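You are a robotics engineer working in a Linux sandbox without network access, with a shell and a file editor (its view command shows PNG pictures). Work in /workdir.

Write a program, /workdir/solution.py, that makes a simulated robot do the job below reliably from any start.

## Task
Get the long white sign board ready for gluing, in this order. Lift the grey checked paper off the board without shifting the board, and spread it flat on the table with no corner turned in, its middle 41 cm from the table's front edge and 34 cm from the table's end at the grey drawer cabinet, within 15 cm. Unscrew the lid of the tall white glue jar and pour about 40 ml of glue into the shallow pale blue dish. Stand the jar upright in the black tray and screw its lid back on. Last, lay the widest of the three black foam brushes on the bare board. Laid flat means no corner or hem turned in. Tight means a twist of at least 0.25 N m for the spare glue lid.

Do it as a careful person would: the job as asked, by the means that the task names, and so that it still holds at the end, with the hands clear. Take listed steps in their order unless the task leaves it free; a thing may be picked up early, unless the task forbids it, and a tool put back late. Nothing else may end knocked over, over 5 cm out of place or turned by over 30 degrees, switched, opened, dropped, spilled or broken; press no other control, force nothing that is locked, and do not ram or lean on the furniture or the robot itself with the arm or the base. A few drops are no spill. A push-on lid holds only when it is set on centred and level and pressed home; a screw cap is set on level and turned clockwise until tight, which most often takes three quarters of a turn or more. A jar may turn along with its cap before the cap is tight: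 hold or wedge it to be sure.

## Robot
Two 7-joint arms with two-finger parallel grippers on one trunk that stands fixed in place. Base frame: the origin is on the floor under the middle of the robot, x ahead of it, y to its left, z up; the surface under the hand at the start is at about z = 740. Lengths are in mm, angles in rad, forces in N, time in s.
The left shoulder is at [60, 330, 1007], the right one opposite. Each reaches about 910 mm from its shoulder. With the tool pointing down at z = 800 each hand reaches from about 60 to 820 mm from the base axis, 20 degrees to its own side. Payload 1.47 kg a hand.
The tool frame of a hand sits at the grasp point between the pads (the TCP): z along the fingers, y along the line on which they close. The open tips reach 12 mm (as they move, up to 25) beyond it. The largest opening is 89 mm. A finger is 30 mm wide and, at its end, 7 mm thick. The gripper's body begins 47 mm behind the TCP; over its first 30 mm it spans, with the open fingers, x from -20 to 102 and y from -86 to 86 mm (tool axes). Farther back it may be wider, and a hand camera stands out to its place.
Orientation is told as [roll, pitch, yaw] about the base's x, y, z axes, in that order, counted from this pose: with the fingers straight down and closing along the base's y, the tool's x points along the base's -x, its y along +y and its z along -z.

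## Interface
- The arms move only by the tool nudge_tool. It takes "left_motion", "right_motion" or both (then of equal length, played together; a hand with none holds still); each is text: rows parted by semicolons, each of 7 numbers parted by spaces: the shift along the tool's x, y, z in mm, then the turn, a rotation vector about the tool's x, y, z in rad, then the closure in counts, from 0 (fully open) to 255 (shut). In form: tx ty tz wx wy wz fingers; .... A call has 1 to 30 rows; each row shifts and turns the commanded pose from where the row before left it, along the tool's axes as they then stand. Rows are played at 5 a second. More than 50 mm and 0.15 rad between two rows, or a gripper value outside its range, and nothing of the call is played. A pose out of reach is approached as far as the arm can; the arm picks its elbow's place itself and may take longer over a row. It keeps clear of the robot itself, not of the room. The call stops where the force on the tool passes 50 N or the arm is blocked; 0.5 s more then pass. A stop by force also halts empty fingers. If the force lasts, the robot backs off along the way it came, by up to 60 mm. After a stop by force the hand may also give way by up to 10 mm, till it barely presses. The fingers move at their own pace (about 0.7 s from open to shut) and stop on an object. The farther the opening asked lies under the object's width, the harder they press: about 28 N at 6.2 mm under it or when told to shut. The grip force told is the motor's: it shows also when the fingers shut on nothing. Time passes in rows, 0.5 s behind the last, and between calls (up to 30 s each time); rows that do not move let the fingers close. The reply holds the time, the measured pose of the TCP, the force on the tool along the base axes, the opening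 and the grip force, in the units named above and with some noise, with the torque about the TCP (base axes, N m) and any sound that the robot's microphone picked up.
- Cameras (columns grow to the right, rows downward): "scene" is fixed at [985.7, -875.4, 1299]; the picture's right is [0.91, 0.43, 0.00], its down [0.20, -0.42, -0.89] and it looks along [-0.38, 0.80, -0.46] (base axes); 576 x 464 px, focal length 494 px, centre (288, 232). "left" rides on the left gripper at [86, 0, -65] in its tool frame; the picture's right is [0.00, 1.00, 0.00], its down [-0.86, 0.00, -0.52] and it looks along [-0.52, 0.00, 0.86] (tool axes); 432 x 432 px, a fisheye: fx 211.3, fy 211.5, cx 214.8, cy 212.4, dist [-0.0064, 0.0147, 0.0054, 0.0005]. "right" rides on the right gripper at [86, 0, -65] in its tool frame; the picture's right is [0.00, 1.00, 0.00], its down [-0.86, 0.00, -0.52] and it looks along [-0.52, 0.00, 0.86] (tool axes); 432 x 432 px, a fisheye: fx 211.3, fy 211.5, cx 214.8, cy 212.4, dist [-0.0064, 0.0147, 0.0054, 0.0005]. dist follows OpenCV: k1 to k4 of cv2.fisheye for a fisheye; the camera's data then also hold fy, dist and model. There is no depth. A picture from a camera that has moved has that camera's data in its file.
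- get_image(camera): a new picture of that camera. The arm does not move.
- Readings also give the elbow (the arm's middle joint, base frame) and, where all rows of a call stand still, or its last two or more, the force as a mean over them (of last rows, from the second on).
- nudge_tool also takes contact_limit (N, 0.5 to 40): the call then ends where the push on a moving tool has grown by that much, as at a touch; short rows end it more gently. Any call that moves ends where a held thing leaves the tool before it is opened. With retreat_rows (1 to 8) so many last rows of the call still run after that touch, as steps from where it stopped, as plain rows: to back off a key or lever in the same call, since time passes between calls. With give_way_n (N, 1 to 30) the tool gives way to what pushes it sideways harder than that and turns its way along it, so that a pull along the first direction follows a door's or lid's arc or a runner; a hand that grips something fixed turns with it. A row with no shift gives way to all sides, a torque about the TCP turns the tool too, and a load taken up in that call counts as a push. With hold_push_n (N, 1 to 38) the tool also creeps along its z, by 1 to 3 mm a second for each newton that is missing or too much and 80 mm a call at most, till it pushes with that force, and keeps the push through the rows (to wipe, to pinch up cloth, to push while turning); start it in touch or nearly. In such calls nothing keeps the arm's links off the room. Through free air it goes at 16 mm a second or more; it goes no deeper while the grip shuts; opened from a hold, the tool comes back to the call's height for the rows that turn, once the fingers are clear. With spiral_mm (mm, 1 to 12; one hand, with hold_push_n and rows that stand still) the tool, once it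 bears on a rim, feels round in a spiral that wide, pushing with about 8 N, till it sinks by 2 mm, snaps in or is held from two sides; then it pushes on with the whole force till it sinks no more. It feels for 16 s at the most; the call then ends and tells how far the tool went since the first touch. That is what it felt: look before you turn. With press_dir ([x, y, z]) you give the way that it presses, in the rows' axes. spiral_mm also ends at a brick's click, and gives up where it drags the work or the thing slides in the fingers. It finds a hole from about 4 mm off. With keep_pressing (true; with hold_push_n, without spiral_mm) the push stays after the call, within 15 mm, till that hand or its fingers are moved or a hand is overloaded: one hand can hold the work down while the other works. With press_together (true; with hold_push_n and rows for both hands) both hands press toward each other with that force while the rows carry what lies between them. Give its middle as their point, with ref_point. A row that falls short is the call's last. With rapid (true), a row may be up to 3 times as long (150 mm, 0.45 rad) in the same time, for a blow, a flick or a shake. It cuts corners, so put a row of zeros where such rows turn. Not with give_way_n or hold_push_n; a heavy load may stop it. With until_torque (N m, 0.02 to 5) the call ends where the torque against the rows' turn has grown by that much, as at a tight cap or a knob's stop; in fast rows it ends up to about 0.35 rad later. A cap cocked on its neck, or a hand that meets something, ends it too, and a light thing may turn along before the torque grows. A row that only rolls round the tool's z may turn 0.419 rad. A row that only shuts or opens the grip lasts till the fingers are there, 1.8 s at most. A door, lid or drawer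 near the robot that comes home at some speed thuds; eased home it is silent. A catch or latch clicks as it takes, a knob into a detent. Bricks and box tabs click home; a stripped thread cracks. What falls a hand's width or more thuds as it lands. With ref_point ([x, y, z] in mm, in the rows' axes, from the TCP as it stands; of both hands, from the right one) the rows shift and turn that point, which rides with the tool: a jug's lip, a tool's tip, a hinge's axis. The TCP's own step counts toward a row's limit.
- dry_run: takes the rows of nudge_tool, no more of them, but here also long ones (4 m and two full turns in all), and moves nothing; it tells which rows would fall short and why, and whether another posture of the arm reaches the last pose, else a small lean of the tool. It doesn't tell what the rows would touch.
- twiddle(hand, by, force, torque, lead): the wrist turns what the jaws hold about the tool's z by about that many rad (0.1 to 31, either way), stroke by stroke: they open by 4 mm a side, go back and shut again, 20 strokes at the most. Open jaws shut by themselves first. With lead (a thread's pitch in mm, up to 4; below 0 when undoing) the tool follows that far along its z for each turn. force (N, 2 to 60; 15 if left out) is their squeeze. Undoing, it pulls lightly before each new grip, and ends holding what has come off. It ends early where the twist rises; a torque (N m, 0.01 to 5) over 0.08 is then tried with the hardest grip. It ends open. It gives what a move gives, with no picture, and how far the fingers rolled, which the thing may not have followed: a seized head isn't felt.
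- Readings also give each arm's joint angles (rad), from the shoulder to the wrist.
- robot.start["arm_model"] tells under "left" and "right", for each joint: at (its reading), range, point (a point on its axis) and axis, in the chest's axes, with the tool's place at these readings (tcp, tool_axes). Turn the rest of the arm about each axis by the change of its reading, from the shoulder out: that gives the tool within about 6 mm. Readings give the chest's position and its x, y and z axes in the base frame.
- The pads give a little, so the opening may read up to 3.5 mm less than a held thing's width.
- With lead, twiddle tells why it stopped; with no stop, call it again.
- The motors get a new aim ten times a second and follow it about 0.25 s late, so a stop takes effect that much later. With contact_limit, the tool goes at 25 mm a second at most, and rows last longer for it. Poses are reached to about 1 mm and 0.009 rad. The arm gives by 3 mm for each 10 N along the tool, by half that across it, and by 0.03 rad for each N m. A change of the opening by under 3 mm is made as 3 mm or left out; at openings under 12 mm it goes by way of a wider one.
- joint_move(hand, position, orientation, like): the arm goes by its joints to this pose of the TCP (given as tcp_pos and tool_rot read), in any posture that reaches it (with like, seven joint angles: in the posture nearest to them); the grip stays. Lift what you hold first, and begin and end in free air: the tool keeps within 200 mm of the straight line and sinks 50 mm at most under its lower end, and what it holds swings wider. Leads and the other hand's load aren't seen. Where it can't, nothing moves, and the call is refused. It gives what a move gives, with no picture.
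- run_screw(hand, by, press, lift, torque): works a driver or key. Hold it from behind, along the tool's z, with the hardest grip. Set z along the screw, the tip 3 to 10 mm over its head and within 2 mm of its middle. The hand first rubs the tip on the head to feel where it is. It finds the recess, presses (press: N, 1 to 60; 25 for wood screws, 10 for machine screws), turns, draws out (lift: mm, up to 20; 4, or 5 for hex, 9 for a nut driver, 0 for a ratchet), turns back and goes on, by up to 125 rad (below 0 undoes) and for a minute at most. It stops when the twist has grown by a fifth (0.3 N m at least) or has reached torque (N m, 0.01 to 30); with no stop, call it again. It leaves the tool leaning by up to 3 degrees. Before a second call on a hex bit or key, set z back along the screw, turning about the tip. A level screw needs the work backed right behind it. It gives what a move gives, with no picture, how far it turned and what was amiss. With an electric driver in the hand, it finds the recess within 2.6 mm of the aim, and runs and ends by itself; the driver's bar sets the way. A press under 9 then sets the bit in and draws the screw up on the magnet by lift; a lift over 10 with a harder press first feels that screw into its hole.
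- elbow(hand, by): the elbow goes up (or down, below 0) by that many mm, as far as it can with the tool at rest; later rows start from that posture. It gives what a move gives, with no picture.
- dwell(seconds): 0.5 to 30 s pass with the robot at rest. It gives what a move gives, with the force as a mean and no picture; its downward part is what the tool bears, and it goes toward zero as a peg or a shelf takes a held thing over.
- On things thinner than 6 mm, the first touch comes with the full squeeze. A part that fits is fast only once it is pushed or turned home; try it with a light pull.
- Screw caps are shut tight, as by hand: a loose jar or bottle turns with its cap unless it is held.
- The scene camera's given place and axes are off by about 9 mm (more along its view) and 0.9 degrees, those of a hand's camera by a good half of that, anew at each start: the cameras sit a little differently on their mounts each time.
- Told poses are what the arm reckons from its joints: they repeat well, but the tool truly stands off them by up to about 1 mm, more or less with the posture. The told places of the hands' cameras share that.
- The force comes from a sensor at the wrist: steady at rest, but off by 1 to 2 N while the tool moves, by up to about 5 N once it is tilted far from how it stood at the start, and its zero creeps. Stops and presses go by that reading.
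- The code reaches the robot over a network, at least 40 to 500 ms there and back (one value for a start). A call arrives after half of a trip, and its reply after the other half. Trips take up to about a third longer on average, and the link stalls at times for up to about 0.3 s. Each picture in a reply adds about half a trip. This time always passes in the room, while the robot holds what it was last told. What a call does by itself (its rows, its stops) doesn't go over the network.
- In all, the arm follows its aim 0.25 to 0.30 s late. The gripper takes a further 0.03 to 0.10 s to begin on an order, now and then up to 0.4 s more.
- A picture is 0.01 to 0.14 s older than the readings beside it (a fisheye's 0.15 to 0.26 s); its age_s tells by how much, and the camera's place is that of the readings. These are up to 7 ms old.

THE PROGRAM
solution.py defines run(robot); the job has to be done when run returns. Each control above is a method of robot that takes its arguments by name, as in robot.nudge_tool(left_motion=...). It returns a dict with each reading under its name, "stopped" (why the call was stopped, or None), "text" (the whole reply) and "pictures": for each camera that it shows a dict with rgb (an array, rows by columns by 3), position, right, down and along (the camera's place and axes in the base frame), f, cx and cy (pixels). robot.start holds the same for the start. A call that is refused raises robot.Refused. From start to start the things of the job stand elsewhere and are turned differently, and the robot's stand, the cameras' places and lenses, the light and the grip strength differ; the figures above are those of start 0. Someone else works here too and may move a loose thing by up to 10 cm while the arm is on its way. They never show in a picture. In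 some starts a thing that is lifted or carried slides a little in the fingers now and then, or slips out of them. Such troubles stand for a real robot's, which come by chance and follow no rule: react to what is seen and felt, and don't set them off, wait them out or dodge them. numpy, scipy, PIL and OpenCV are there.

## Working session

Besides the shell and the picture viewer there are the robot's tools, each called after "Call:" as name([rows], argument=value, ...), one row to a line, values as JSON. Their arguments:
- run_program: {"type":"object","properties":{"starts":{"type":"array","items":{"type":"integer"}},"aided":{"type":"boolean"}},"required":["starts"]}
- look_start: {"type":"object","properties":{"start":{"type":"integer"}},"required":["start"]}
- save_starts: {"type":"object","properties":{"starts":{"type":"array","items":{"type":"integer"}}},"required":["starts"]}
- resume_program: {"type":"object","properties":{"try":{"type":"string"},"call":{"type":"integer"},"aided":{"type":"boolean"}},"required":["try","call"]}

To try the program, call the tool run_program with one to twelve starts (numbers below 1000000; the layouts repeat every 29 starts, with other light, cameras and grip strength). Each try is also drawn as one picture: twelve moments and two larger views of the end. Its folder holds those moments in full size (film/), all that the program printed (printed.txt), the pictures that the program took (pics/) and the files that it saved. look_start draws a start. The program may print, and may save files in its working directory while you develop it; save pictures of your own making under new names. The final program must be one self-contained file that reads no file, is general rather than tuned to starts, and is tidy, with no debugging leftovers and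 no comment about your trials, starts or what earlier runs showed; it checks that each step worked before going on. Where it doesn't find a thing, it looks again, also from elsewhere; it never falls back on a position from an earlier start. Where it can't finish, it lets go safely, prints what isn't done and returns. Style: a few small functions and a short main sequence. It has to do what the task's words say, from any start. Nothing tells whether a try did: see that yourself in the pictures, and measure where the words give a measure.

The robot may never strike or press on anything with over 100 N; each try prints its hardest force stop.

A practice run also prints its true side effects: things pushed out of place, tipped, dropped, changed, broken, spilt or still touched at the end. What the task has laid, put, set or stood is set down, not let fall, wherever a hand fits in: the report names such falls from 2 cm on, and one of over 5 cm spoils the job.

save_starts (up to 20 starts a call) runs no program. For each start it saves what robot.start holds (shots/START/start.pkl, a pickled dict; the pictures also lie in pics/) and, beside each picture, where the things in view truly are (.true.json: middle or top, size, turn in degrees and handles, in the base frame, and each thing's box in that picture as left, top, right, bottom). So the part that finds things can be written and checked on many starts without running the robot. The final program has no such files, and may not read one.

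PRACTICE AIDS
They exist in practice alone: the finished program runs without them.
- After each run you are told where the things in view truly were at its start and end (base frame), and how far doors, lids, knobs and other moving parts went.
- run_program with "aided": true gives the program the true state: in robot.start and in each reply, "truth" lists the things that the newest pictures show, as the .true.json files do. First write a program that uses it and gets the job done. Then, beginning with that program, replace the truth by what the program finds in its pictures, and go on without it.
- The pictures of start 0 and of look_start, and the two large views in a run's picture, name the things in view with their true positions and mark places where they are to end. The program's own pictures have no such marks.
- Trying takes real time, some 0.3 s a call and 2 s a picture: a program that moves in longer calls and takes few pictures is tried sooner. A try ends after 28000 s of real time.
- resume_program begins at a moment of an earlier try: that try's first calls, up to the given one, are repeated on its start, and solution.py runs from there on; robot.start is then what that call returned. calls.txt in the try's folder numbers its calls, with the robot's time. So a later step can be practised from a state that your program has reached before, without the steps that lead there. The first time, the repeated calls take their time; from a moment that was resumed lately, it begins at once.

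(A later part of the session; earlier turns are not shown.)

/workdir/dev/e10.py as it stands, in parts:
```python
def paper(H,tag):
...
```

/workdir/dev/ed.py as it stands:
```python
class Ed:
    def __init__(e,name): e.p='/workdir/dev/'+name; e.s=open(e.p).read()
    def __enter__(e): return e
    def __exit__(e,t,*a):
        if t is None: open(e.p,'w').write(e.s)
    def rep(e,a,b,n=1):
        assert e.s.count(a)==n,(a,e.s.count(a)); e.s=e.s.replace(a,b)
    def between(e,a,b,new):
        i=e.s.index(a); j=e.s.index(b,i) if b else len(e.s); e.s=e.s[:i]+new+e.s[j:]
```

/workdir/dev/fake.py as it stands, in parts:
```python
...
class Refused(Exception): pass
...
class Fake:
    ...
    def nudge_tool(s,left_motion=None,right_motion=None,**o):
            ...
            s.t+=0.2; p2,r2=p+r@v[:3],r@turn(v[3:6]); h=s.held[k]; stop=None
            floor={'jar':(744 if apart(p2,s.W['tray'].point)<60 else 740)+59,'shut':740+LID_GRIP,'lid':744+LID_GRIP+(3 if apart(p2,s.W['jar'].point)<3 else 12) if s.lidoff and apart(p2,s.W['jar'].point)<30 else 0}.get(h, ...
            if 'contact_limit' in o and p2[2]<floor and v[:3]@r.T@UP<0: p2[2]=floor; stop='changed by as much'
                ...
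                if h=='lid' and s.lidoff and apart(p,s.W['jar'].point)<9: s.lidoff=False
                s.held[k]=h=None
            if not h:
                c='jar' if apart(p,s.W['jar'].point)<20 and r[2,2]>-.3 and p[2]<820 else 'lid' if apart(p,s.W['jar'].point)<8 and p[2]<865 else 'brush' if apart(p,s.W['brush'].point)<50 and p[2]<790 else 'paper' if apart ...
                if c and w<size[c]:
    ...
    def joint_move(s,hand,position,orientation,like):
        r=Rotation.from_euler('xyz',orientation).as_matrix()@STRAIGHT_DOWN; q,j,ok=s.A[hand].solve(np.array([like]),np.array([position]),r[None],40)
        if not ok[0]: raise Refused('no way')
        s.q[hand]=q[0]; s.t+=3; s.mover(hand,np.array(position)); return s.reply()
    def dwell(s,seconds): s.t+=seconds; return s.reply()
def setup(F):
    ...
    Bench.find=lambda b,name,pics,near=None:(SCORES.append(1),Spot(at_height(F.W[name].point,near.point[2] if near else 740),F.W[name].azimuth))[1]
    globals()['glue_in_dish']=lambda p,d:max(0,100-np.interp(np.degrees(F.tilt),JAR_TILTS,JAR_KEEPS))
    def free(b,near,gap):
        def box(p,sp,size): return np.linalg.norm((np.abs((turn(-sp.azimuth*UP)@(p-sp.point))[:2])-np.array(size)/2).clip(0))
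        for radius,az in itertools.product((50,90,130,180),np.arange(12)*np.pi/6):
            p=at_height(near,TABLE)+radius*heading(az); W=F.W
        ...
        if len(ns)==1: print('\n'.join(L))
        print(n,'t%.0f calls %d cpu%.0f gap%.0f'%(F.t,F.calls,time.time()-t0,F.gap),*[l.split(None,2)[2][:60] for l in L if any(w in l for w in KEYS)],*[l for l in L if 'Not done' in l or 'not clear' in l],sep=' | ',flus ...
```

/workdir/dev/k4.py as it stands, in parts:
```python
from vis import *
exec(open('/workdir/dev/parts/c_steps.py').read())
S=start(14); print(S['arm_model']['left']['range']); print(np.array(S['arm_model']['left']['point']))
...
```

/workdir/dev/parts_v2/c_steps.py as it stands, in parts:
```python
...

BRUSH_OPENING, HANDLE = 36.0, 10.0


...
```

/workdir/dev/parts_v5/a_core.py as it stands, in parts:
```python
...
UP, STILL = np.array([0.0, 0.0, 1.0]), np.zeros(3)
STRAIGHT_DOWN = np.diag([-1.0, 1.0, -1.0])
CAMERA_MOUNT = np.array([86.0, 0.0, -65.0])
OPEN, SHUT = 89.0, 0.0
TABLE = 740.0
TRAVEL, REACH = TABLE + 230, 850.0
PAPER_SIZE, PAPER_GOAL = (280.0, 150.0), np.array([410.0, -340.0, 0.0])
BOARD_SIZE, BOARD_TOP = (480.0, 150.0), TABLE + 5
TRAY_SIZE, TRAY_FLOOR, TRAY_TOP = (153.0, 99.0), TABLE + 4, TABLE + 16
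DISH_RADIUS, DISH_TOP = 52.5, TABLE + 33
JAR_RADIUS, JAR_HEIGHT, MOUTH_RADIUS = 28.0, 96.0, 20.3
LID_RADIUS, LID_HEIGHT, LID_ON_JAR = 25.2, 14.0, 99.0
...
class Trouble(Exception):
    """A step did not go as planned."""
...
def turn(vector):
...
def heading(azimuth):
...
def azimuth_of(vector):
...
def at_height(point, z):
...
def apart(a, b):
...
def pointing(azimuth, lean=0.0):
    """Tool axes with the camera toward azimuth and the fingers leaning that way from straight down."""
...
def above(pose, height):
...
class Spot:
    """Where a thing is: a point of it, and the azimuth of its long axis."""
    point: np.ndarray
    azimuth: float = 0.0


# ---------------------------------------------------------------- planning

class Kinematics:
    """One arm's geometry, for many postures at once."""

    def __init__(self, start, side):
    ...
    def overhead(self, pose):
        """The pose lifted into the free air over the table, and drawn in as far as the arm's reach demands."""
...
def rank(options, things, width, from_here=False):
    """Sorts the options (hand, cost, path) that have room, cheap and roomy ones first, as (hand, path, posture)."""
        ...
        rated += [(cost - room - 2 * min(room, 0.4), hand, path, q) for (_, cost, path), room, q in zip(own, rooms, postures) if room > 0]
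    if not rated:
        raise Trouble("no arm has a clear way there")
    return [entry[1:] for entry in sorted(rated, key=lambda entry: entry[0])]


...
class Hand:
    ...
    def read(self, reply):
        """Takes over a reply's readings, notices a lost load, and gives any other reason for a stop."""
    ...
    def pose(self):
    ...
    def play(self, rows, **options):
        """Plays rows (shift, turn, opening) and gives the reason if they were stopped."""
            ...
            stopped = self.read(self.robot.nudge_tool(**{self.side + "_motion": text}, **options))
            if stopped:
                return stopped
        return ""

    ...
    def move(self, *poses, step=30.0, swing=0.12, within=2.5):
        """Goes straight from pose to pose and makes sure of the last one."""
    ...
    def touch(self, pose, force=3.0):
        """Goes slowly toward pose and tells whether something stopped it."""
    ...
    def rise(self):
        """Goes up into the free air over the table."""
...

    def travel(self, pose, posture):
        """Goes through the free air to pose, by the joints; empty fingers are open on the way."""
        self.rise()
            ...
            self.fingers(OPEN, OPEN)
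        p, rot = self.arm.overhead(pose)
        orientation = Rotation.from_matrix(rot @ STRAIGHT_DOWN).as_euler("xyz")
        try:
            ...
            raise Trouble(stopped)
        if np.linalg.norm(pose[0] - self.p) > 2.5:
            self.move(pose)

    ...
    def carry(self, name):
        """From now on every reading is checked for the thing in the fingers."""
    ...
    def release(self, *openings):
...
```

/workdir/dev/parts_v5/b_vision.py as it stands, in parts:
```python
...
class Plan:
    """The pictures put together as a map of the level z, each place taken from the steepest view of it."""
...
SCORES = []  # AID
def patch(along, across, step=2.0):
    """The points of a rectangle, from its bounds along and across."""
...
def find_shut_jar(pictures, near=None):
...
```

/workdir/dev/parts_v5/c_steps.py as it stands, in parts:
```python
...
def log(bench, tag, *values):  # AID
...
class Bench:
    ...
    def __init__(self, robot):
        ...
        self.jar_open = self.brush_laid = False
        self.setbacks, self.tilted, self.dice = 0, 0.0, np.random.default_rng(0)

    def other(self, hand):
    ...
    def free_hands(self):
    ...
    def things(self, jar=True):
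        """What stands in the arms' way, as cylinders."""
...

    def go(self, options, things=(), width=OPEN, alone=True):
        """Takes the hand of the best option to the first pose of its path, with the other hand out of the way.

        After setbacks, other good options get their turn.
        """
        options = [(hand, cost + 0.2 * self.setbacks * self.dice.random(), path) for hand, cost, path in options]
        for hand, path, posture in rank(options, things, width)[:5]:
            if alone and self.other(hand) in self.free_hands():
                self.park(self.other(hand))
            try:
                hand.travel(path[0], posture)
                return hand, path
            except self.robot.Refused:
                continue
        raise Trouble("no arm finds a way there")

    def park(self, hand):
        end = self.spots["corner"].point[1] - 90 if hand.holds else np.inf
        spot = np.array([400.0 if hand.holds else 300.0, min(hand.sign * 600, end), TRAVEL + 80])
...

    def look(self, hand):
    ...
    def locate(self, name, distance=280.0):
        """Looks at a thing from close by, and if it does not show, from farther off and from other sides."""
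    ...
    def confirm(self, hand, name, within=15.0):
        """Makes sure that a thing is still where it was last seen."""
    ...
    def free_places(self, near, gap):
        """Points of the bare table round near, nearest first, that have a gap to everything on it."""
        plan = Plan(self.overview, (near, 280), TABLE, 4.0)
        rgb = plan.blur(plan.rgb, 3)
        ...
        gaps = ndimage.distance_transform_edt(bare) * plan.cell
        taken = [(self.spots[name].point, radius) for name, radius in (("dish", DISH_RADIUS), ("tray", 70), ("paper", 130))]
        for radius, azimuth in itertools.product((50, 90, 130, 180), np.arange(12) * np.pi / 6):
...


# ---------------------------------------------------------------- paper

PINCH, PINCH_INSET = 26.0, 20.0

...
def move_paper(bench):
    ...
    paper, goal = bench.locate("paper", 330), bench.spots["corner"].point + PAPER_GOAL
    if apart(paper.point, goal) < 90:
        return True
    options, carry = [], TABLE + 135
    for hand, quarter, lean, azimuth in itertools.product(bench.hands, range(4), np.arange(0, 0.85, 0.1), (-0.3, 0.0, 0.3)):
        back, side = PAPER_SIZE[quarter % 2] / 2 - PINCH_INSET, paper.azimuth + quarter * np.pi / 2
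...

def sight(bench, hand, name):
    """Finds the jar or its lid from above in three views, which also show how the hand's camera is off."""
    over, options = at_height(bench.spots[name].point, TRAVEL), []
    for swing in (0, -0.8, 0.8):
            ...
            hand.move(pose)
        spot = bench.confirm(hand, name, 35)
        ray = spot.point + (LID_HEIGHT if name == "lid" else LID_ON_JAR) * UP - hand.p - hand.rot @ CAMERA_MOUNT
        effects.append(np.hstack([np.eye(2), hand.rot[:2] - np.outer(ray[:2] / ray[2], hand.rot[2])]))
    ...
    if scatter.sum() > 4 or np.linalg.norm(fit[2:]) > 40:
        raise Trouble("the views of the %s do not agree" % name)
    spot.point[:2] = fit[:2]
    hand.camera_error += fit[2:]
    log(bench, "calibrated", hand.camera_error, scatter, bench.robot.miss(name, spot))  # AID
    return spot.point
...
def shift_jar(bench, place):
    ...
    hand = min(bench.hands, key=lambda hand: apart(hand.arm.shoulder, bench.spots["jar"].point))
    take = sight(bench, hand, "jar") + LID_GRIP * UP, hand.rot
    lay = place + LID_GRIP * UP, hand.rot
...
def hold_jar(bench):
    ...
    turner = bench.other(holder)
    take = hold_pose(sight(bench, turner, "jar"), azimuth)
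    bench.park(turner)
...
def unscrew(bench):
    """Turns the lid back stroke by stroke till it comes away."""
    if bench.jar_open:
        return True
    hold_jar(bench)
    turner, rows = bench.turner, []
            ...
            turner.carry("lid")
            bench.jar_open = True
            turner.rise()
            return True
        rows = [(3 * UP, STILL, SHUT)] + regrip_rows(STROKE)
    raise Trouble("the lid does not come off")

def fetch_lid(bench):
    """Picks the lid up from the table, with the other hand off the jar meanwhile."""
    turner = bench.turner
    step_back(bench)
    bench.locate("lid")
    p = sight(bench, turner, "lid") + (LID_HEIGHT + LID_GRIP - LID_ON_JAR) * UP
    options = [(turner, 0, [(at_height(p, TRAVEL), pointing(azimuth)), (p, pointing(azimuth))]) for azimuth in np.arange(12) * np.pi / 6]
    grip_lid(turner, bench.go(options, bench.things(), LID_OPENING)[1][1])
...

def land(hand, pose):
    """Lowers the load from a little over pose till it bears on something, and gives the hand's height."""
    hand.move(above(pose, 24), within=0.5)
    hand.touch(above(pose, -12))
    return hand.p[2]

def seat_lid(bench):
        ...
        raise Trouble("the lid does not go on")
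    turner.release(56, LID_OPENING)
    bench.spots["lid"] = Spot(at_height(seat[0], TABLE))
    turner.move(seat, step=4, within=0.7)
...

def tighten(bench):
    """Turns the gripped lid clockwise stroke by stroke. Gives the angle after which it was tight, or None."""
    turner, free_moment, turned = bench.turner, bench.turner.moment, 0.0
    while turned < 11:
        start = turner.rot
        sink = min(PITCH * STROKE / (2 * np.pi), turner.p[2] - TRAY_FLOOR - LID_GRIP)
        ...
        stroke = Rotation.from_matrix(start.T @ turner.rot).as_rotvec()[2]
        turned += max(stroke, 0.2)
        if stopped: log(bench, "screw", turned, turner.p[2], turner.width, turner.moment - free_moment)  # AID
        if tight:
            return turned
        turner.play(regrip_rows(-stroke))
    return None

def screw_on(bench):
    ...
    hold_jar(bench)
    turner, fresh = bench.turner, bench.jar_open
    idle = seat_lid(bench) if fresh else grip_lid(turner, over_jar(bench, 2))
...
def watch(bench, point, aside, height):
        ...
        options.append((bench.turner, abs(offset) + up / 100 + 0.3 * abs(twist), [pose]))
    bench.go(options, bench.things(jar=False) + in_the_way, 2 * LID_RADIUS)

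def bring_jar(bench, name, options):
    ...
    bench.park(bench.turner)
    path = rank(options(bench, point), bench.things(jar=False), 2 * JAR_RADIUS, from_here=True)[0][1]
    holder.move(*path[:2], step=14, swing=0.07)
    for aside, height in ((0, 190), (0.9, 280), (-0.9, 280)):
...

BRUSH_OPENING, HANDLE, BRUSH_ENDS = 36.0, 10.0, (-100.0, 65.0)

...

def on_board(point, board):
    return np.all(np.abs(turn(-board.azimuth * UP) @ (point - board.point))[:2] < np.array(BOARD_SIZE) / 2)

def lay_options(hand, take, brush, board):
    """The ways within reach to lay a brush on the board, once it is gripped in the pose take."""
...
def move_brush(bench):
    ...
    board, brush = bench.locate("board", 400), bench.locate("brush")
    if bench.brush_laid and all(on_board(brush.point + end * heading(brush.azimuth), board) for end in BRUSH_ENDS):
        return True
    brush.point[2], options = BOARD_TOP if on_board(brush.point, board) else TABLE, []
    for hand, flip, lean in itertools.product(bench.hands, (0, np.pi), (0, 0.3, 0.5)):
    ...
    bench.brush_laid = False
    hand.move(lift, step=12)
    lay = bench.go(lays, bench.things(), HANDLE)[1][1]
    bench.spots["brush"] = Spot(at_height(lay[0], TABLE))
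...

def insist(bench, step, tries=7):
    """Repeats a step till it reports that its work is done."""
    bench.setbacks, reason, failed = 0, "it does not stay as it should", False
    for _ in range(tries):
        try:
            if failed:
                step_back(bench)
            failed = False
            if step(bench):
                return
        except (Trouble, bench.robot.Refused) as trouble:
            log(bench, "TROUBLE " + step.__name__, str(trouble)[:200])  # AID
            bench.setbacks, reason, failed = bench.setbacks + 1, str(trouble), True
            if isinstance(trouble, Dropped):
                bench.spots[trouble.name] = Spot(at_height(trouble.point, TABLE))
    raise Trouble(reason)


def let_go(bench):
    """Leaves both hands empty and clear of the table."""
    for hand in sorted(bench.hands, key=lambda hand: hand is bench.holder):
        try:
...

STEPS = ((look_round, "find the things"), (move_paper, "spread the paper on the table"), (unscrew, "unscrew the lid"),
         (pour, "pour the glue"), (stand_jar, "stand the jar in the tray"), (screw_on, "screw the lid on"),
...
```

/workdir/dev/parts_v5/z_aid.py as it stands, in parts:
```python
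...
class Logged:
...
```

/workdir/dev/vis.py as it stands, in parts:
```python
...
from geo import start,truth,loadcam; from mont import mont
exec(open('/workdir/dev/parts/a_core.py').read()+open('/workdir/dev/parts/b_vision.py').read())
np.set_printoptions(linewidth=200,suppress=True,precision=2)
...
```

```bash
cd /workdir/dev; cat > e11.py <<'E'
from ed import Ed
with Ed('parts/a_core.py') as e:
    e.rep('''STRAIGHT_DOWN = np.diag''','''ALL_ROUND = np.arange(12) * np.pi / 6
STRAIGHT_DOWN = np.diag''')
    e.rep('''    azimuth: float = 0.0

''','''    azimuth: float = 0.0

    def outside(self, points, size):
        """How far points lie outside the thing's rectangle; below 0 inside it."""
        own = (points[..., :2] - self.point[:2]) @ turn(self.azimuth * UP)[:2, :2]
        return (np.abs(own) - np.array(size) / 2).max(-1)

''')
    e.between('''        p, rot = self.arm.overhead(pose)
        orientation''','''        if stopped:
            raise Trouble(stopped)
        if np.linalg.norm(pose[0] - self.p) > 2.5:''','''        over = self.arm.overhead(pose)
        try:
            self.swing_to(*over, posture)
        except self.robot.Refused:
            self.arm.refused.append(posture)
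            self.swing_to(over[0] + 90 * heading(0), over[1], posture)
            self.move(over)
''')
    e.rep('''        if stopped:
            raise Trouble(stopped)
        if np.linalg.norm(pose[0] - self.p) > 2.5:''','''        if np.linalg.norm(pose[0] - self.p) > 2.5:''')
    e.rep('''    def travel(self, pose, posture):
        """Goes through the free air to pose, by the joints; empty fingers are open on the way."""''','''    def swing_to(self, p, rot, posture):
        orientation = Rotation.from_matrix(rot @ STRAIGHT_DOWN).as_euler("xyz")
        stopped = self.read(self.robot.joint_move(hand=self.side, position=p.tolist(), orientation=orientation.tolist(),
                                                  like=posture.tolist()))
        if stopped:
            raise Trouble(stopped)

    def travel(self, pose, posture):
        """Goes through the free air to pose, by way of a place farther out if need be; empty fingers are open on the way."""''')
with Ed('parts/c_steps.py') as e:
    e.rep('''self.setbacks, self.tilted, self.dice = 0, 0.0, np.random.default_rng(0)''','''self.tilted = self.screwed = 0.0
        self.setbacks, self.dice = 0, np.random.default_rng(0)''')
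    e.between('''        taken = [(self.spots[name].point, radius)''','''

# ---------------------------------------------------------------- paper''','''        for radius, azimuth in itertools.product((50, 90, 130, 180), ALL_ROUND):
            point = at_height(near, TABLE) + radius * heading(azimuth)
            cell = tuple(np.int32((point[:2] - plan.low) / plan.cell))
            if min(gaps[cell], self.gap(point, "dish", "tray", "paper", "board")) > gap:
                yield point

    def gap(self, points, *names):
        """The least gap between points and these things."""
        sizes = dict(tray=TRAY_SIZE, paper=PAPER_SIZE, board=BOARD_SIZE)
        gaps = [self.spots[name].outside(points, sizes[name]) if name in sizes else
                np.linalg.norm(points[..., :2] - self.spots[name].point[:2], axis=-1) - DISH_RADIUS for name in names]
        return np.min(gaps)
''')
    e.rep('''    if apart(paper.point, goal) < 90:
        return True
''','''    if apart(paper.point, goal) < 90:
        return bench.locate("board", 400)
''')
    e.rep('''    """Turns the lid back stroke by stroke till it comes away."""
    if bench.jar_open:
        return True
''','''    """Turns the lid back stroke by stroke till it comes away."""
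''')
    e.rep('''            bench.jar_open = True
            turner.rise()
            return True
''','''            bench.jar_open, bench.screwed = True, 0.0
            return turner.rise()
''')
    e.between('def fetch_lid(bench):','def land(hand, pose):','''def lid_pose(place, azimuth):
    """The fingers round the lid where it lies on the table."""
    return at_height(place, TABLE + LID_HEIGHT + LID_GRIP - LID_ON_JAR), pointing(azimuth)


def lid_options(bench, places):
    """The ways down to a lid on the table, from as high over it as the lid on the jar is seen from; best near the tray."""
    poses = [lid_pose(place, azimuth) for place in places for azimuth in ALL_ROUND]
    return [(bench.turner, apart(pose[0], bench.spots["tray"].point) / 400, [above(pose, TRAVEL - TABLE - LID_GRIP), pose]) for pose in poses]


def holding_hand(foot, azimuth):
    """A jar that stands there with a level hand round it, as cylinders."""
    parts = ((0, 50, 105), (70, 65, 190), (160, 65, 170), (260, 65, 200))
    return [[*(foot - back * heading(azimuth))[:2], radius, TABLE + top] for back, radius, top in parts]


def lay_lid(bench):
    """Lays the lid on the table, clear of where the jar is held now and later; with no room it stays in the hand."""
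    turner, holder, tray = bench.turner, bench.holder, bench.spots["tray"].point
    in_the_way = bench.things() + [part for way in (1.1, 1.5, 1.9) for part in holding_hand(tray, -holder.sign * way)]
    if holder.holds:
        in_the_way += holding_hand(bench.spots["jar"].point, holder.azimuth)
    ways = rank(lid_options(bench, bench.free_places(tray, LID_RADIUS + 15)), in_the_way, LID_OPENING)
    if ways:
        lay = bench.take_way(ways)[1][1]
        bench.spots["lid"] = Spot(at_height(lay[0], TABLE))
        land(turner, lay)
        log(bench, "lid laid", turner.p - lay[0], lay[0] - tray)  # AID
        turner.release(56, LID_OPENING)
        turner.rise()


def open_jar(bench):
    if not bench.jar_open:
        unscrew(bench)
    if bench.turner.holds:
        lay_lid(bench)
    return True


def lid_fell_back(bench):
    """Looks whether the lid has fallen onto the jar."""
    jar = bench.spots["jar"]
    bench.go([(bench.turner, 0, [(at_height(jar.point, TRAVEL), pointing(azimuth))]) for azimuth in ALL_ROUND])
    seen = find_shut_jar([bench.look(bench.turner)], jar)
    log(bench, "fell back?", SCORES[-1], seen)  # AID
    return bool(seen) and apart(seen.point, jar.point) < LID_RADIUS


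def fetch_lid(bench):
    """Picks the lid up from the table. The hand at the jar lets go for that only if it is in the way."""
    turner, holder = bench.turner, bench.holder
    if bench.setbacks:
        bench.locate("lid")
    hold_jar(bench)
    options = lid_options(bench, [bench.spots["lid"].point])
    ways = rank(options, bench.things() + holding_hand(bench.spots["jar"].point, holder.azimuth), LID_OPENING)
    if not ways:
        step_back(bench)
        ways = rank(options, bench.things(), LID_OPENING)
    rot = bench.take_way(ways)[1][1][1]
    grip_lid(turner, lid_pose(bench.confirm(turner, "lid").point, azimuth_of(rot[:, 0])))
    turner.carry("lid")
    turner.rise()


''')
    e.rep('hand.touch(above(pose, -12))\n    return hand.p[2]','hand.touch(above(pose, -14))\n    return hand.p[2]')
    e.between('def tighten(bench):','        start = turner.rot','''def tighten(bench):
    """Turns the gripped lid clockwise stroke by stroke and tells whether it has become tight."""
    turner, free_moment = bench.turner, bench.turner.moment
    while bench.screwed < 11:
''')
    e.rep('''        turned += max(stroke, 0.2)
        if stopped: log(bench, "screw", turned,''','''        bench.screwed += max(stroke, 0.2)
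        if stopped: log(bench, "screw", bench.screwed,''')
    e.rep('''            return turned
        turner.play(regrip_rows(-stroke))
    return None''','''            return True
        turner.play(regrip_rows(-stroke))
    return False''')
    e.between('''    turner, fresh = bench.turner, bench.jar_open''','''    turner.release(56, LID_OPENING)
    if not sound''','''    turner = bench.turner
    idle = seat_lid(bench) if bench.jar_open else grip_lid(turner, over_jar(bench, 2))
    sound = tighten(bench) and bench.screwed > 2.5 and lid_resists(turner, idle)
    bench.look(bench.holder); bench.robot.tell("spare glue lid")  # AID
''')
    e.between('''    def go(self, options''','''    def park(self, hand):''','''    def go(self, options, things=(), width=OPEN, alone=True):
        """Takes the hand of the best option to the first pose of its path. After setbacks, other good ones get their turn."""
        options = [(hand, cost + 0.2 * self.setbacks * self.dice.random(), path) for hand, cost, path in options]
        return self.take_way(rank(options, things, width), alone)

    def take_way(self, ways, alone=True):
        """Starts on the first of the ranked ways that its arm finds, with the other hand parked unless it has the jar."""
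        for hand, path, posture in ways[:5]:
            if alone and self.other(hand) in self.free_hands():
                self.park(self.other(hand))
            try:
                hand.travel(path[0], posture)
                return hand, path
            except self.robot.Refused:
                continue
        raise Trouble("no arm has a clear way there")

''')
    e.rep('''bench.go(options, bench.things(jar=False) + in_the_way, 2 * LID_RADIUS)''','''bench.go(options, bench.things(jar=False) + in_the_way, 2 * LID_RADIUS if bench.turner.holds else OPEN)''')
    e.rep('''    path = rank(options(bench, point), bench.things(jar=False), 2 * JAR_RADIUS, from_here=True)[0][1]
    holder.move(*path[:2], step=14, swing=0.07)''','''    ways = rank(options(bench, point), bench.things(jar=False), 2 * JAR_RADIUS, from_here=True)
    if not ways:
        raise Trouble("the jar has no clear way to the %s" % name)
    holder.move(*ways[0][1][:2], step=14, swing=0.07)''')
    e.between('def on_board(point, board):','def lay_options(','''def brush_outline(brush):
    return brush.point[:2] + BRUSH_SHAPE @ turn(-brush.azimuth * UP)[:2, :2]


def slide_out(bench):
    """The level shift that takes the lying brush clear of the overhanging rims of the tray and the dish."""
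    outline = brush_outline(bench.spots["brush"])
    if bench.gap(outline, "tray", "dish") > 15:
        return STILL
    return max((18 * heading(azimuth) for azimuth in ALL_ROUND), key=lambda shift: bench.gap(outline + shift[:2], "tray", "dish"))


''')
    e.rep('''BRUSH_OPENING, HANDLE, BRUSH_ENDS = 36.0, 10.0, (-100.0, 65.0)''','''BRUSH_OPENING, HANDLE = 36.0, 10.0
BRUSH_SHAPE = np.vstack([patch((-100, 0), (-5, 5), 10), patch((0, 65), (-25, 25), 5)])''')
    e.rep('''    if bench.brush_laid and all(on_board(brush.point + end * heading(brush.azimuth), board) for end in BRUSH_ENDS):''','''    if bench.brush_laid and board.outside(brush_outline(brush), BOARD_SIZE).max() < 12:''')
    e.rep('''BOARD_TOP if on_board(brush.point, board) else TABLE''','''BOARD_TOP if board.outside(brush.point, BOARD_SIZE) < 0 else TABLE''')
    e.rep('''    hand.move(lift, step=12)
''','''    slide = slide_out(bench)
    log(bench, "slide", slide, bench.gap(brush_outline(bench.spots["brush"]), "tray", "dish"))  # AID
    hand.move((hand.p + slide + UP, hand.rot), step=6)
    hand.move((lift[0] + slide, lift[1]), step=12)
''')
    e.between('def insist(bench, step, tries=7):','def let_go(bench):','''def insist(bench, step, tries=7):
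    """Repeats a step till it reports that its work is done."""
    bench.setbacks, mishap = 0, None
    for _ in range(tries):
        try:
            if mishap:
                step_back(bench)
            if isinstance(mishap, Dropped) and mishap.name == "lid":
                bench.jar_open = not lid_fell_back(bench)
            mishap = None
            if step(bench):
                return
        except (Trouble, bench.robot.Refused) as trouble:
            log(bench, "TROUBLE " + step.__name__, str(trouble)[:200])  # AID
            bench.setbacks, mishap = bench.setbacks + 1, trouble
            if isinstance(trouble, Dropped):
                bench.spots[trouble.name] = Spot(at_height(trouble.point, TABLE))
    raise Trouble(mishap or "it does not stay as it should")


''')
    e.rep('(unscrew, "unscrew the lid")','(open_jar, "unscrew the lid")')
    e.rep('''    """Finds the jar or its lid from above in three views''','''    """Finds the jar from above in three views''')
    e.rep('def sight(bench, hand, name):','def sight_jar(bench, hand):')
    e.rep('over, options = at_height(bench.spots[name].point, TRAVEL), []','over, options = at_height(bench.spots["jar"].point, TRAVEL), []')
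    e.rep('spot = bench.confirm(hand, name, 35)','spot = bench.confirm(hand, "jar", 35)')
    e.rep('(LID_HEIGHT if name == "lid" else LID_ON_JAR) * UP','LID_ON_JAR * UP')
    e.rep('raise Trouble("the views of the %s do not agree" % name)','raise Trouble("the views of the jar do not agree")')
    e.rep('scatter, bench.robot.miss(name, spot))','scatter, bench.robot.miss("jar", spot))')
    e.rep('sight(bench, hand, "jar")','sight_jar(bench, hand)')
    e.rep('sight(bench, turner, "jar")','sight_jar(bench, turner)')
with Ed('parts/a_core.py') as e:
    e.rep('''    if not rated:
        raise Trouble("no arm has a clear way there")
''','')
E
python3 e11.py && bash build.sh dev; grep -n "rank(" parts/c_steps.py; sed -n '/def travel/,/def fingers/p' parts/a_core.py
```

```text
44:        return self.take_way(rank(options, things, width), alone)
388:    ways = rank(lid_options(bench, bench.free_places(tray, LID_RADIUS + 15)), in_the_way, LID_OPENING)
422:    ways = rank(options, bench.things() + holding_hand(bench.spots["jar"].point, holder.azimuth), LID_OPENING)
425:        ways = rank(options, bench.things(), LID_OPENING)
549:    ways = rank(options(bench, point), bench.things(jar=False), 2 * JAR_RADIUS, from_here=True)
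    def travel(self, pose, posture):
        """Goes through the free air to pose, by way of a place farther out if need be; empty fingers are open on the way."""
        self.rise()
        if not self.holds and self.opening < OPEN:
            self.fingers(OPEN, OPEN)
        over = self.arm.overhead(pose)
        try:
            self.swing_to(*over, posture)
        except self.robot.Refused:
            self.arm.refused.append(posture)
            self.swing_to(over[0] + 90 * heading(0), over[1], posture)
            self.move(over)
        if np.linalg.norm(pose[0] - self.p) > 2.5:
            self.move(pose)

    def fingers(self, *openings, **options):
```

```bash
cd /workdir/dev; cat > e12.py <<'E'
from ed import Ed
with Ed('parts/c_steps.py') as e:
    e.rep('''    """Looks whether the lid has fallen onto the jar."""
    jar = bench.spots["jar"]''','''    """Looks whether the lid has fallen onto the standing jar."""
    jar = bench.spots["jar"]''')
    e.rep('''mishap.name == "lid":''','''mishap.name == "lid" and not bench.holder.holds:''')
with Ed('fake.py') as e:
    e.rep("and apart(p2,s.W['jar'].point)<30 else 0}","and apart(p2,s.W['jar'].point)<30 else 763}")
    e.rep("                s.held[k]=h=None\n","                if h=='lid' and s.lidoff: s.W['lid']=Spot(at_height(p,740))\n                s.held[k]=h=None\n")
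    e.rep("'lid' if apart(p,s.W['jar'].point)<8 and p[2]<865 else","'lid' if (apart(p,s.W['lid'].point)<8 and p[2]<770 if s.lidoff else apart(p,s.W['jar'].point)<8 and p[2]<865) else")
    e.rep("    globals()['glue_in_dish']","    globals()['find_shut_jar']=lambda pics,near=None:None if F.lidoff else F.W['jar']\n    globals()['glue_in_dish']")
    e.rep("if not ok[0]: raise Refused('no way')","if not ok[0]: raise Refused('no way')\n        if s.held[hand]=='lid' and s.rng is not None and s.rng.random()<0.3:\n            s.held[hand]=None; s.w[hand]=0; s.W['lid']=Spot(at_height(position,740)+s.rng.uniform(70,120)*heading(s.rng.uniform(-1.5,1.5))); print('   ** lid dropped',s.W['lid'].point)")
E
python3 e12.py; bash build.sh dev; nproc; (KEYS="TROUBLE,lid laid,slide" OMP_NUM_THREADS=1 python3 fake.py 0 $(seq 0 14) > /tmp/f0.txt 2>&1 & KEYS="TROUBLE,lid laid,slide" OMP_NUM_THREADS=1 python3 fake.py 0 $(seq 15 28) > /tmp/f1.txt 2>&1; wait); cat /tmp/f0.txt /tmp/f1.txt
```

```text
2
0 | t573 calls 253 cpu11 gap98 | lid laid [-0.  0. -0.] [ -65.   -112.58   23.  ] | TROUBLE screw_on the fingers do not get round the lid | TROUBLE screw_on the fingers do not get round the lid | TROUBLE screw_on the fingers do not get round the lid | TROUBLE screw_on the fingers do not get round the lid | TROUBLE screw_on the fingers do not get round the lid | TROUBLE screw_on the fingers do not get round the lid | TROUBLE screw_on the fingers do not get round the lid | Not done (the fingers do not get round the lid): screw the lid on, lay the brush on the board.
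1 | t329 calls 155 cpu5 gap89 | slide [0. 0. 0.] 104.2
2 | t606 calls 268 cpu13 gap92 | lid laid [-0. -0. -0.] [  0. 130.  23.] | TROUBLE screw_on the fingers do not get round the lid | TROUBLE screw_on the fingers do not get round the lid | TROUBLE screw_on the fingers do not get round the lid | TROUBLE screw_on the fingers do not get round the lid | TROUBLE screw_on the fingers do not get round the lid | TROUBLE screw_on the fingers do not get round the lid | TROUBLE screw_on the fingers do not get round the lid | Not done (the fingers do not get round the lid): screw the lid on, lay the brush on the board.
3 | t557 calls 248 cpu13 gap92 | lid laid [ 0.  0. -0.] [180.   0.  23.] | TROUBLE screw_on the fingers do not get round the lid | TROUBLE screw_on the fingers do not get round the lid | TROUBLE screw_on the fingers do not get round the lid | TROUBLE screw_on the fingers do not get round the lid | TROUBLE screw_on the fingers do not get round the lid | TROUBLE screw_on the fingers do not get round the lid | TROUBLE screw_on the fingers do not get round the lid | Not done (the fingers do not get round the lid): screw the lid on, lay the brush on the board.
4 | t583 calls 260 cpu11 gap87 | lid laid [ 0. -0.  0.] [ 65.   112.58  23.  ] | TROUBLE screw_on the fingers do not get round the lid | TROUBLE screw_on the fingers do not get round the lid | TROUBLE screw_on the fingers do not get round the lid | TROUBLE screw_on the fingers do not get round the lid | TROUBLE screw_on the fingers do not get round the lid | TROUBLE screw_on the fingers do not get round the lid | TROUBLE screw_on the fingers do not get round the lid | Not done (the fingers do not get round the lid): screw the lid on, lay the brush on the board.
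5 | t558 calls 249 cpu10 gap99 | lid laid [-0.  0.  0.] [   0. -130.   23.] | TROUBLE screw_on the fingers do not get round the lid | TROUBLE screw_on the fingers do not get round the lid | TROUBLE screw_on the fingers do not get round the lid | TROUBLE screw_on the fingers do not get round the lid | TROUBLE screw_on the fingers do not get round the lid | TROUBLE screw_on the fingers do not get round the lid | TROUBLE screw_on the fingers do not get round the lid | Not done (the fingers do not get round the lid): screw the lid on, lay the brush on the board.
6 | t557 calls 247 cpu10 gap56 | lid laid [0. 0. 0.] [ 65.   112.58  23.  ] | TROUBLE screw_on the fingers do not get round the lid | TROUBLE screw_on the fingers do not get round the lid | TROUBLE screw_on the fingers do not get round the lid | TROUBLE screw_on the fingers do not get round the lid | TROUBLE screw_on the fingers do not get round the lid | TROUBLE screw_on the fingers do not get round the lid | TROUBLE screw_on the fingers do not get round the lid | Not done (the fingers do not get round the lid): screw the lid on, lay the brush on the board.
7 | t553 calls 246 cpu10 gap82 | lid laid [ 0. -0.  0.] [  0. 130.  23.] | TROUBLE screw_on the fingers do not get round the lid | TROUBLE screw_on the fingers do not get round the lid | TROUBLE screw_on the fingers do not get round the lid | TROUBLE screw_on the fingers do not get round the lid | TROUBLE screw_on the fingers do not get round the lid | TROUBLE screw_on the fingers do not get round the lid | TROUBLE screw_on the fingers do not get round the lid | Not done (the fingers do not get round the lid): screw the lid on, lay the brush on the board.
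8 | t556 calls 246 cpu10 gap90 | lid laid [-0.  0. -0.] [112.58 -65.    23.  ] | TROUBLE screw_on the fingers do not get round the lid | TROUBLE screw_on the fingers do not get round the lid | TROUBLE screw_on the fingers do not get round the lid | TROUBLE screw_on the fingers do not get round the lid | TROUBLE screw_on the fingers do not get round the lid | TROUBLE screw_on the fingers do not get round the lid | TROUBLE screw_on the fingers do not get round the lid | Not done (the fingers do not get round the lid): screw the lid on, lay the brush on the board.
9 | t577 calls 256 cpu10 gap26 | lid laid [-0. -0. -0.] [112.58  65.    23.  ] | TROUBLE screw_on the fingers do not get round the lid | TROUBLE screw_on the fingers do not get round the lid | TROUBLE screw_on the fingers do not get round the lid | TROUBLE screw_on the fingers do not get round the lid | TROUBLE screw_on the fingers do not get round the lid | TROUBLE screw_on the fingers do not get round the lid | TROUBLE screw_on the fingers do not get round the lid | Not done (the fingers do not get round the lid): screw the lid on, lay the brush on the board.
10 | t571 calls 252 cpu11 gap99 | lid laid [ 0. -0.  0.] [  -0. -180.   23.] | TROUBLE screw_on the fingers do not get round the lid | TROUBLE screw_on the fingers do not get round the lid | TROUBLE screw_on the fingers do not get round the lid | TROUBLE screw_on the fingers do not get round the lid | TROUBLE screw_on the fingers do not get round the lid | TROUBLE screw_on the fingers do not get round the lid | TROUBLE screw_on the fingers do not get round the lid | Not done (the fingers do not get round the lid): screw the lid on, lay the brush on the board.
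11 | t571 calls 251 cpu10 gap70 | lid laid [0. 0. 0.] [155.88  90.    23.  ] | TROUBLE screw_on the fingers do not get round the lid | TROUBLE screw_on the fingers do not get round the lid | TROUBLE screw_on the fingers do not get round the lid | TROUBLE screw_on the fingers do not get round the lid | TROUBLE screw_on the fingers do not get round the lid | TROUBLE screw_on the fingers do not get round the lid | TROUBLE screw_on the fingers do not get round the lid | Not done (the fingers do not get round the lid): screw the lid on, lay the brush on the board.
12 | t556 calls 247 cpu9 gap99 | lid laid [ 0.  0. -0.] [155.88 -90.    23.  ] | TROUBLE screw_on the fingers do not get round the lid | TROUBLE screw_on the fingers do not get round the lid | TROUBLE screw_on the fingers do not get round the lid | TROUBLE screw_on the fingers do not get round the lid | TROUBLE screw_on the fingers do not get round the lid | TROUBLE screw_on the fingers do not get round the lid | TROUBLE screw_on the fingers do not get round the lid | Not done (the fingers do not get round the lid): screw the lid on, lay the brush on the board.
13 | t558 calls 248 cpu8 gap84 | lid laid [ 0.  0. -0.] [ -65.   -112.58   23.  ] | TROUBLE screw_on the fingers do not get round the lid | TROUBLE screw_on the fingers do not get round the lid | TROUBLE screw_on the fingers do not get round the lid | TROUBLE screw_on the fingers do not get round the lid | TROUBLE screw_on the fingers do not get round the lid | TROUBLE screw_on the fingers do not get round the lid | TROUBLE screw_on the fingers do not get round the lid | Not done (the fingers do not get round the lid): screw the lid on, lay the brush on the board.
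14 | t556 calls 247 cpu8 gap99 | lid laid [ 0. -0.  0.] [112.58 -65.    23.  ] | TROUBLE screw_on the fingers do not get round the lid | TROUBLE screw_on the fingers do not get round the lid | TROUBLE screw_on the fingers do not get round the lid | TROUBLE screw_on the fingers do not get round the lid | TROUBLE screw_on the fingers do not get round the lid | TROUBLE screw_on the fingers do not get round the lid | TROUBLE screw_on the fingers do not get round the lid | Not done (the fingers do not get round the lid): screw the lid on, lay the brush on the board.
15 | t566 calls 250 cpu11 gap99 | lid laid [ 0. -0. -0.] [  90.   -155.88   23.  ] | TROUBLE screw_on the fingers do not get round the lid | TROUBLE screw_on the fingers do not get round the lid | TROUBLE screw_on the fingers do not get round the lid | TROUBLE screw_on the fingers do not get round the lid | TROUBLE screw_on the fingers do not get round the lid | TROUBLE screw_on the fingers do not get round the lid | TROUBLE screw_on the fingers do not get round the lid | Not done (the fingers do not get round the lid): screw the lid on, lay the brush on the board.
16 | t320 calls 150 cpu7 gap97 | slide [0. 0. 0.] 104.44
17 | t571 calls 251 cpu9 gap86 | lid laid [-0.  0.  0.] [   0. -130.   23.] | TROUBLE screw_on the fingers do not get round the lid | TROUBLE screw_on the fingers do not get round the lid | TROUBLE screw_on the fingers do not get round the lid | TROUBLE screw_on the fingers do not get round the lid | TROUBLE screw_on the fingers do not get round the lid | TROUBLE screw_on the fingers do not get round the lid | TROUBLE screw_on the fingers do not get round the lid | Not done (the fingers do not get round the lid): screw the lid on, lay the brush on the board.
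18 | t325 calls 152 cpu5 gap98 | slide [0. 0. 0.] 27.84
19 | t575 calls 254 cpu11 gap98 | lid laid [-0. -0.  0.] [155.88  90.    23.  ] | TROUBLE screw_on the fingers do not get round the lid | TROUBLE screw_on the fingers do not get round the lid | TROUBLE screw_on the fingers do not get round the lid | TROUBLE screw_on the fingers do not get round the lid | TROUBLE screw_on the fingers do not get round the lid | TROUBLE screw_on the fingers do not get round the lid | TROUBLE screw_on the fingers do not get round the lid | Not done (the fingers do not get round the lid): screw the lid on, lay the brush on the board.
20 | t554 calls 246 cpu9 gap81 | lid laid [ 0.  0. -0.] [ -65.   -112.58   23.  ] | TROUBLE screw_on the fingers do not get round the lid | TROUBLE screw_on the fingers do not get round the lid | TROUBLE screw_on the fingers do not get round the lid | TROUBLE screw_on the fingers do not get round the lid | TROUBLE screw_on the fingers do not get round the lid | TROUBLE screw_on the fingers do not get round the lid | TROUBLE screw_on the fingers do not get round the lid | Not done (the fingers do not get round the lid): screw the lid on, lay the brush on the board.
21 | t581 calls 260 cpu10 gap79 | lid laid [ 0. -0.  0.] [  65.   -112.58   23.  ] | TROUBLE screw_on the fingers do not get round the lid | TROUBLE screw_on the fingers do not get round the lid | TROUBLE screw_on the fingers do not get round the lid | TROUBLE screw_on the fingers do not get round the lid | TROUBLE screw_on the fingers do not get round the lid | TROUBLE screw_on the fingers do not get round the lid | TROUBLE screw_on the fingers do not get round the lid | Not done (the fingers do not get round the lid): screw the lid on, lay the brush on the board.
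22 | t558 calls 246 cpu10 gap73 | lid laid [ 0. -0.  0.] [  -0. -180.   23.] | TROUBLE screw_on the fingers do not get round the lid | TROUBLE screw_on the fingers do not get round the lid | TROUBLE screw_on the fingers do not get round the lid | TROUBLE screw_on the fingers do not get round the lid | TROUBLE screw_on the fingers do not get round the lid | TROUBLE screw_on the fingers do not get round the lid | TROUBLE screw_on the fingers do not get round the lid | Not done (the fingers do not get round the lid): screw the lid on, lay the brush on the board.
23 | t582 calls 257 cpu10 gap37 | lid laid [ 0. -0.  0.] [112.58  65.    23.  ] | TROUBLE screw_on the fingers do not get round the lid | TROUBLE screw_on the fingers do not get round the lid | TROUBLE screw_on the fingers do not get round the lid | TROUBLE screw_on the fingers do not get round the lid | TROUBLE screw_on the fingers do not get round the lid | TROUBLE screw_on the fingers do not get round the lid | TROUBLE screw_on the fingers do not get round the lid | Not done (the fingers do not get round the lid): screw the lid on, lay the brush on the board.
24 | t572 calls 252 cpu10 gap99 | lid laid [-0. -0. -0.] [  -0. -180.   23.] | TROUBLE screw_on the fingers do not get round the lid | TROUBLE screw_on the fingers do not get round the lid | TROUBLE screw_on the fingers do not get round the lid | TROUBLE screw_on the fingers do not get round the lid | TROUBLE screw_on the fingers do not get round the lid | TROUBLE screw_on the fingers do not get round the lid | TROUBLE screw_on the fingers do not get round the lid | Not done (the fingers do not get round the lid): screw the lid on, lay the brush on the board.
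25 | t324 calls 153 cpu5 gap82 | slide [0. 0. 0.] 181.35
26 | t579 calls 255 cpu10 gap99 | lid laid [ 0. -0. -0.] [180.   0.  23.] | TROUBLE screw_on the fingers do not get round the lid | TROUBLE screw_on the fingers do not get round the lid | TROUBLE screw_on the fingers do not get round the lid | TROUBLE screw_on the fingers do not get round the lid | TROUBLE screw_on the fingers do not get round the lid | TROUBLE screw_on the fingers do not get round the lid | TROUBLE screw_on the fingers do not get round the lid | Not done (the fingers do not get round the lid): screw the lid on, lay the brush on the board.
27 | t555 calls 247 cpu11 gap45 | lid laid [ 0. -0. -0.] [   0. -130.   23.] | TROUBLE screw_on the fingers do not get round the lid | TROUBLE screw_on the fingers do not get round the lid | TROUBLE screw_on the fingers do not get round the lid | TROUBLE screw_on the fingers do not get round the lid | TROUBLE screw_on the fingers do not get round the lid | TROUBLE screw_on the fingers do not get round the lid | TROUBLE screw_on the fingers do not get round the lid | Not done (the fingers do not get round the lid): screw the lid on, lay the brush on the board.
28 | t570 calls 252 cpu10 gap99 | lid laid [ 0. -0. -0.] [  -0. -180.   23.] | TROUBLE screw_on the fingers do not get round the lid | TROUBLE screw_on the fingers do not get round the lid | TROUBLE screw_on the fingers do not get round the lid | TROUBLE screw_on the fingers do not get round the lid | TROUBLE screw_on the fingers do not get round the lid | TROUBLE screw_on the fingers do not get round the lid | TROUBLE screw_on the fingers do not get round the lid | Not done (the fingers do not get round the lid): screw the lid on, lay the brush on the board.
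```

```bash
cd /workdir/dev; cat > e13.py <<'E'
from ed import Ed
with Ed('parts/c_steps.py') as e:
    e.rep('(50, 90, 130, 180), ALL_ROUND','(50, 90, 130, 180, 240, 300), ALL_ROUND')
    e.rep('Plan(self.overview, (near, 280), TABLE, 4.0)','Plan(self.overview, (near, 380), TABLE, 4.0)')
with Ed('fake.py') as e:
    e.rep("get(h,740+24*-r2[2,2])","get(h,740+(24 if s.w[k]<50 else 21)*-r2[2,2])")
    e.rep("(50,90,130,180),np","(50,90,130,180,240,300),np")
    e.rep("*[l.split(None,2)[2][:60] for l in L if any(w in l for w in KEYS)]","*dict.fromkeys(l.split(None,2)[2][:60] for l in L if any(w in l for w in KEYS))")
E
python3 e13.py; bash build.sh dev; cat > fk.sh <<'E'
#!/bin/bash
cd /workdir/dev; export OMP_NUM_THREADS=1
(python3 fake.py $1 $(seq 0 14) > /tmp/f0.txt 2>&1 & python3 fake.py $1 $(seq 15 28) > /tmp/f1.txt 2>&1; wait); cat /tmp/f0.txt /tmp/f1.txt | cut -c1-${2:-220}
E
KEYS="TROUBLE,lid laid,slide" bash fk.sh 0
```

```text
0 | t351 calls 166 cpu5 gap45 | lid laid [-0. -0.  0.] [  -0. -300.   23.] | slide [0. 0. 0.] 230.64
1 | t329 calls 155 cpu6 gap89 | slide [0. 0. 0.] 104.2
2 | t377 calls 179 cpu6 gap92 | lid laid [-0. -0. -0.] [  0. 130.  23.] | slide [0. 0. 0.] 282.01
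3 | t353 calls 167 cpu6 gap92 | lid laid [ 0.  0. -0.] [180.   0.  23.] | slide [18.  0.  0.] 12.87
4 | t353 calls 168 cpu6 gap87 | lid laid [ 0. -0.  0.] [ 65.   112.58  23.  ] | slide [0. 0. 0.] 34.65
5 | t350 calls 167 cpu6 gap99 | lid laid [-0.  0.  0.] [   0. -130.   23.] | slide [0. 0. 0.] 142.97
6 | t349 calls 165 cpu6 gap56 | lid laid [0. 0. 0.] [ 65.   112.58  23.  ] | slide [0. 0. 0.] 120.16
7 | t349 calls 165 cpu6 gap82 | lid laid [-0.  0.  0.] [240.   0.  23.] | slide [0. 0. 0.] 125.62
8 | t352 calls 165 cpu7 gap90 | lid laid [-0.  0. -0.] [112.58 -65.    23.  ] | slide [0. 0. 0.] 31.18
9 | t352 calls 168 cpu6 gap26 | lid laid [-0. -0. -0.] [112.58  65.    23.  ] | slide [ -0. -18.   0.] 0.65
10 | t349 calls 165 cpu6 gap99 | lid laid [ 0. -0.  0.] [207.85 120.    23.  ] | slide [0. 0. 0.] 308.08
11 | t352 calls 165 cpu6 gap70 | lid laid [ 0. -0. -0.] [207.85 120.    23.  ] | slide [0. 0. 0.] 127.05
12 | t352 calls 166 cpu6 gap99 | lid laid [ 0.  0. -0.] [155.88 -90.    23.  ] | slide [  9.   -15.59   0.  ] 1.04
13 | t353 calls 167 cpu7 gap84 | lid laid [ 0.  0. -0.] [ -65.   -112.58   23.  ] | slide [0. 0. 0.] 91.57
14 | t349 calls 165 cpu8 gap99 | lid laid [ 0. -0.  0.] [112.58 -65.    23.  ] | slide [0. 0. 0.] 174.7
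15 | t350 calls 165 cpu8 gap99 | lid laid [ 0. -0. -0.] [  90.   -155.88   23.  ] | slide [0. 0. 0.] 132.06
16 | t347 calls 164 cpu6 gap97 | lid laid [-0. -0.  0.] [240.   0.  23.] | slide [0. 0. 0.] 104.44
17 | t351 calls 165 cpu6 gap86 | lid laid [0. 0. 0.] [300.   0.  23.] | slide [0. 0. 0.] 23.05
18 | t352 calls 166 cpu6 gap98 | lid laid [0. 0. 0.] [240.   0.  23.] | slide [0. 0. 0.] 27.84
19 | t354 calls 167 cpu6 gap98 | lid laid [ 0.  0. -0.] [300.   0.  23.] | slide [0. 0. 0.] 208.97
20 | t350 calls 165 cpu6 gap81 | lid laid [ 0.  0. -0.] [ -65.   -112.58   23.  ] | slide [0. 0. 0.] 53.98
21 | t377 calls 179 cpu8 gap79 | lid laid [ 0. -0.  0.] [  65.   -112.58   23.  ] | slide [0. 0. 0.] 73.32
22 | t351 calls 164 cpu7 gap42 | lid laid [-0.  0.  0.] [  -0. -300.   23.] | slide [0. 0. 0.] 71.53
23 | t352 calls 169 cpu6 gap37 | lid laid [ 0. -0.  0.] [112.58  65.    23.  ] | slide [0. 0. 0.] 193.58
24 | t352 calls 167 cpu6 gap95 | lid laid [-0.  0. -0.] [300.   0.  23.] | slide [0. 0. 0.] 138.22
25 | t351 calls 167 cpu7 gap82 | lid laid [-0. -0.  0.] [  0. 300.  23.] | slide [0. 0. 0.] 181.35
26 | t351 calls 166 cpu6 gap99 | lid laid [ 0. -0. -0.] [180.   0.  23.] | slide [0. 0. 0.] 166.64
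27 | t351 calls 166 cpu5 gap45 | lid laid [ 0. -0. -0.] [   0. -130.   23.] | slide [0. 0. 0.] 19.73
28 | t348 calls 165 cpu5 gap99 | lid laid [ 0. -0.  0.] [207.85 120.    23.  ] | slide [0. 0. 0.] 288.64
```

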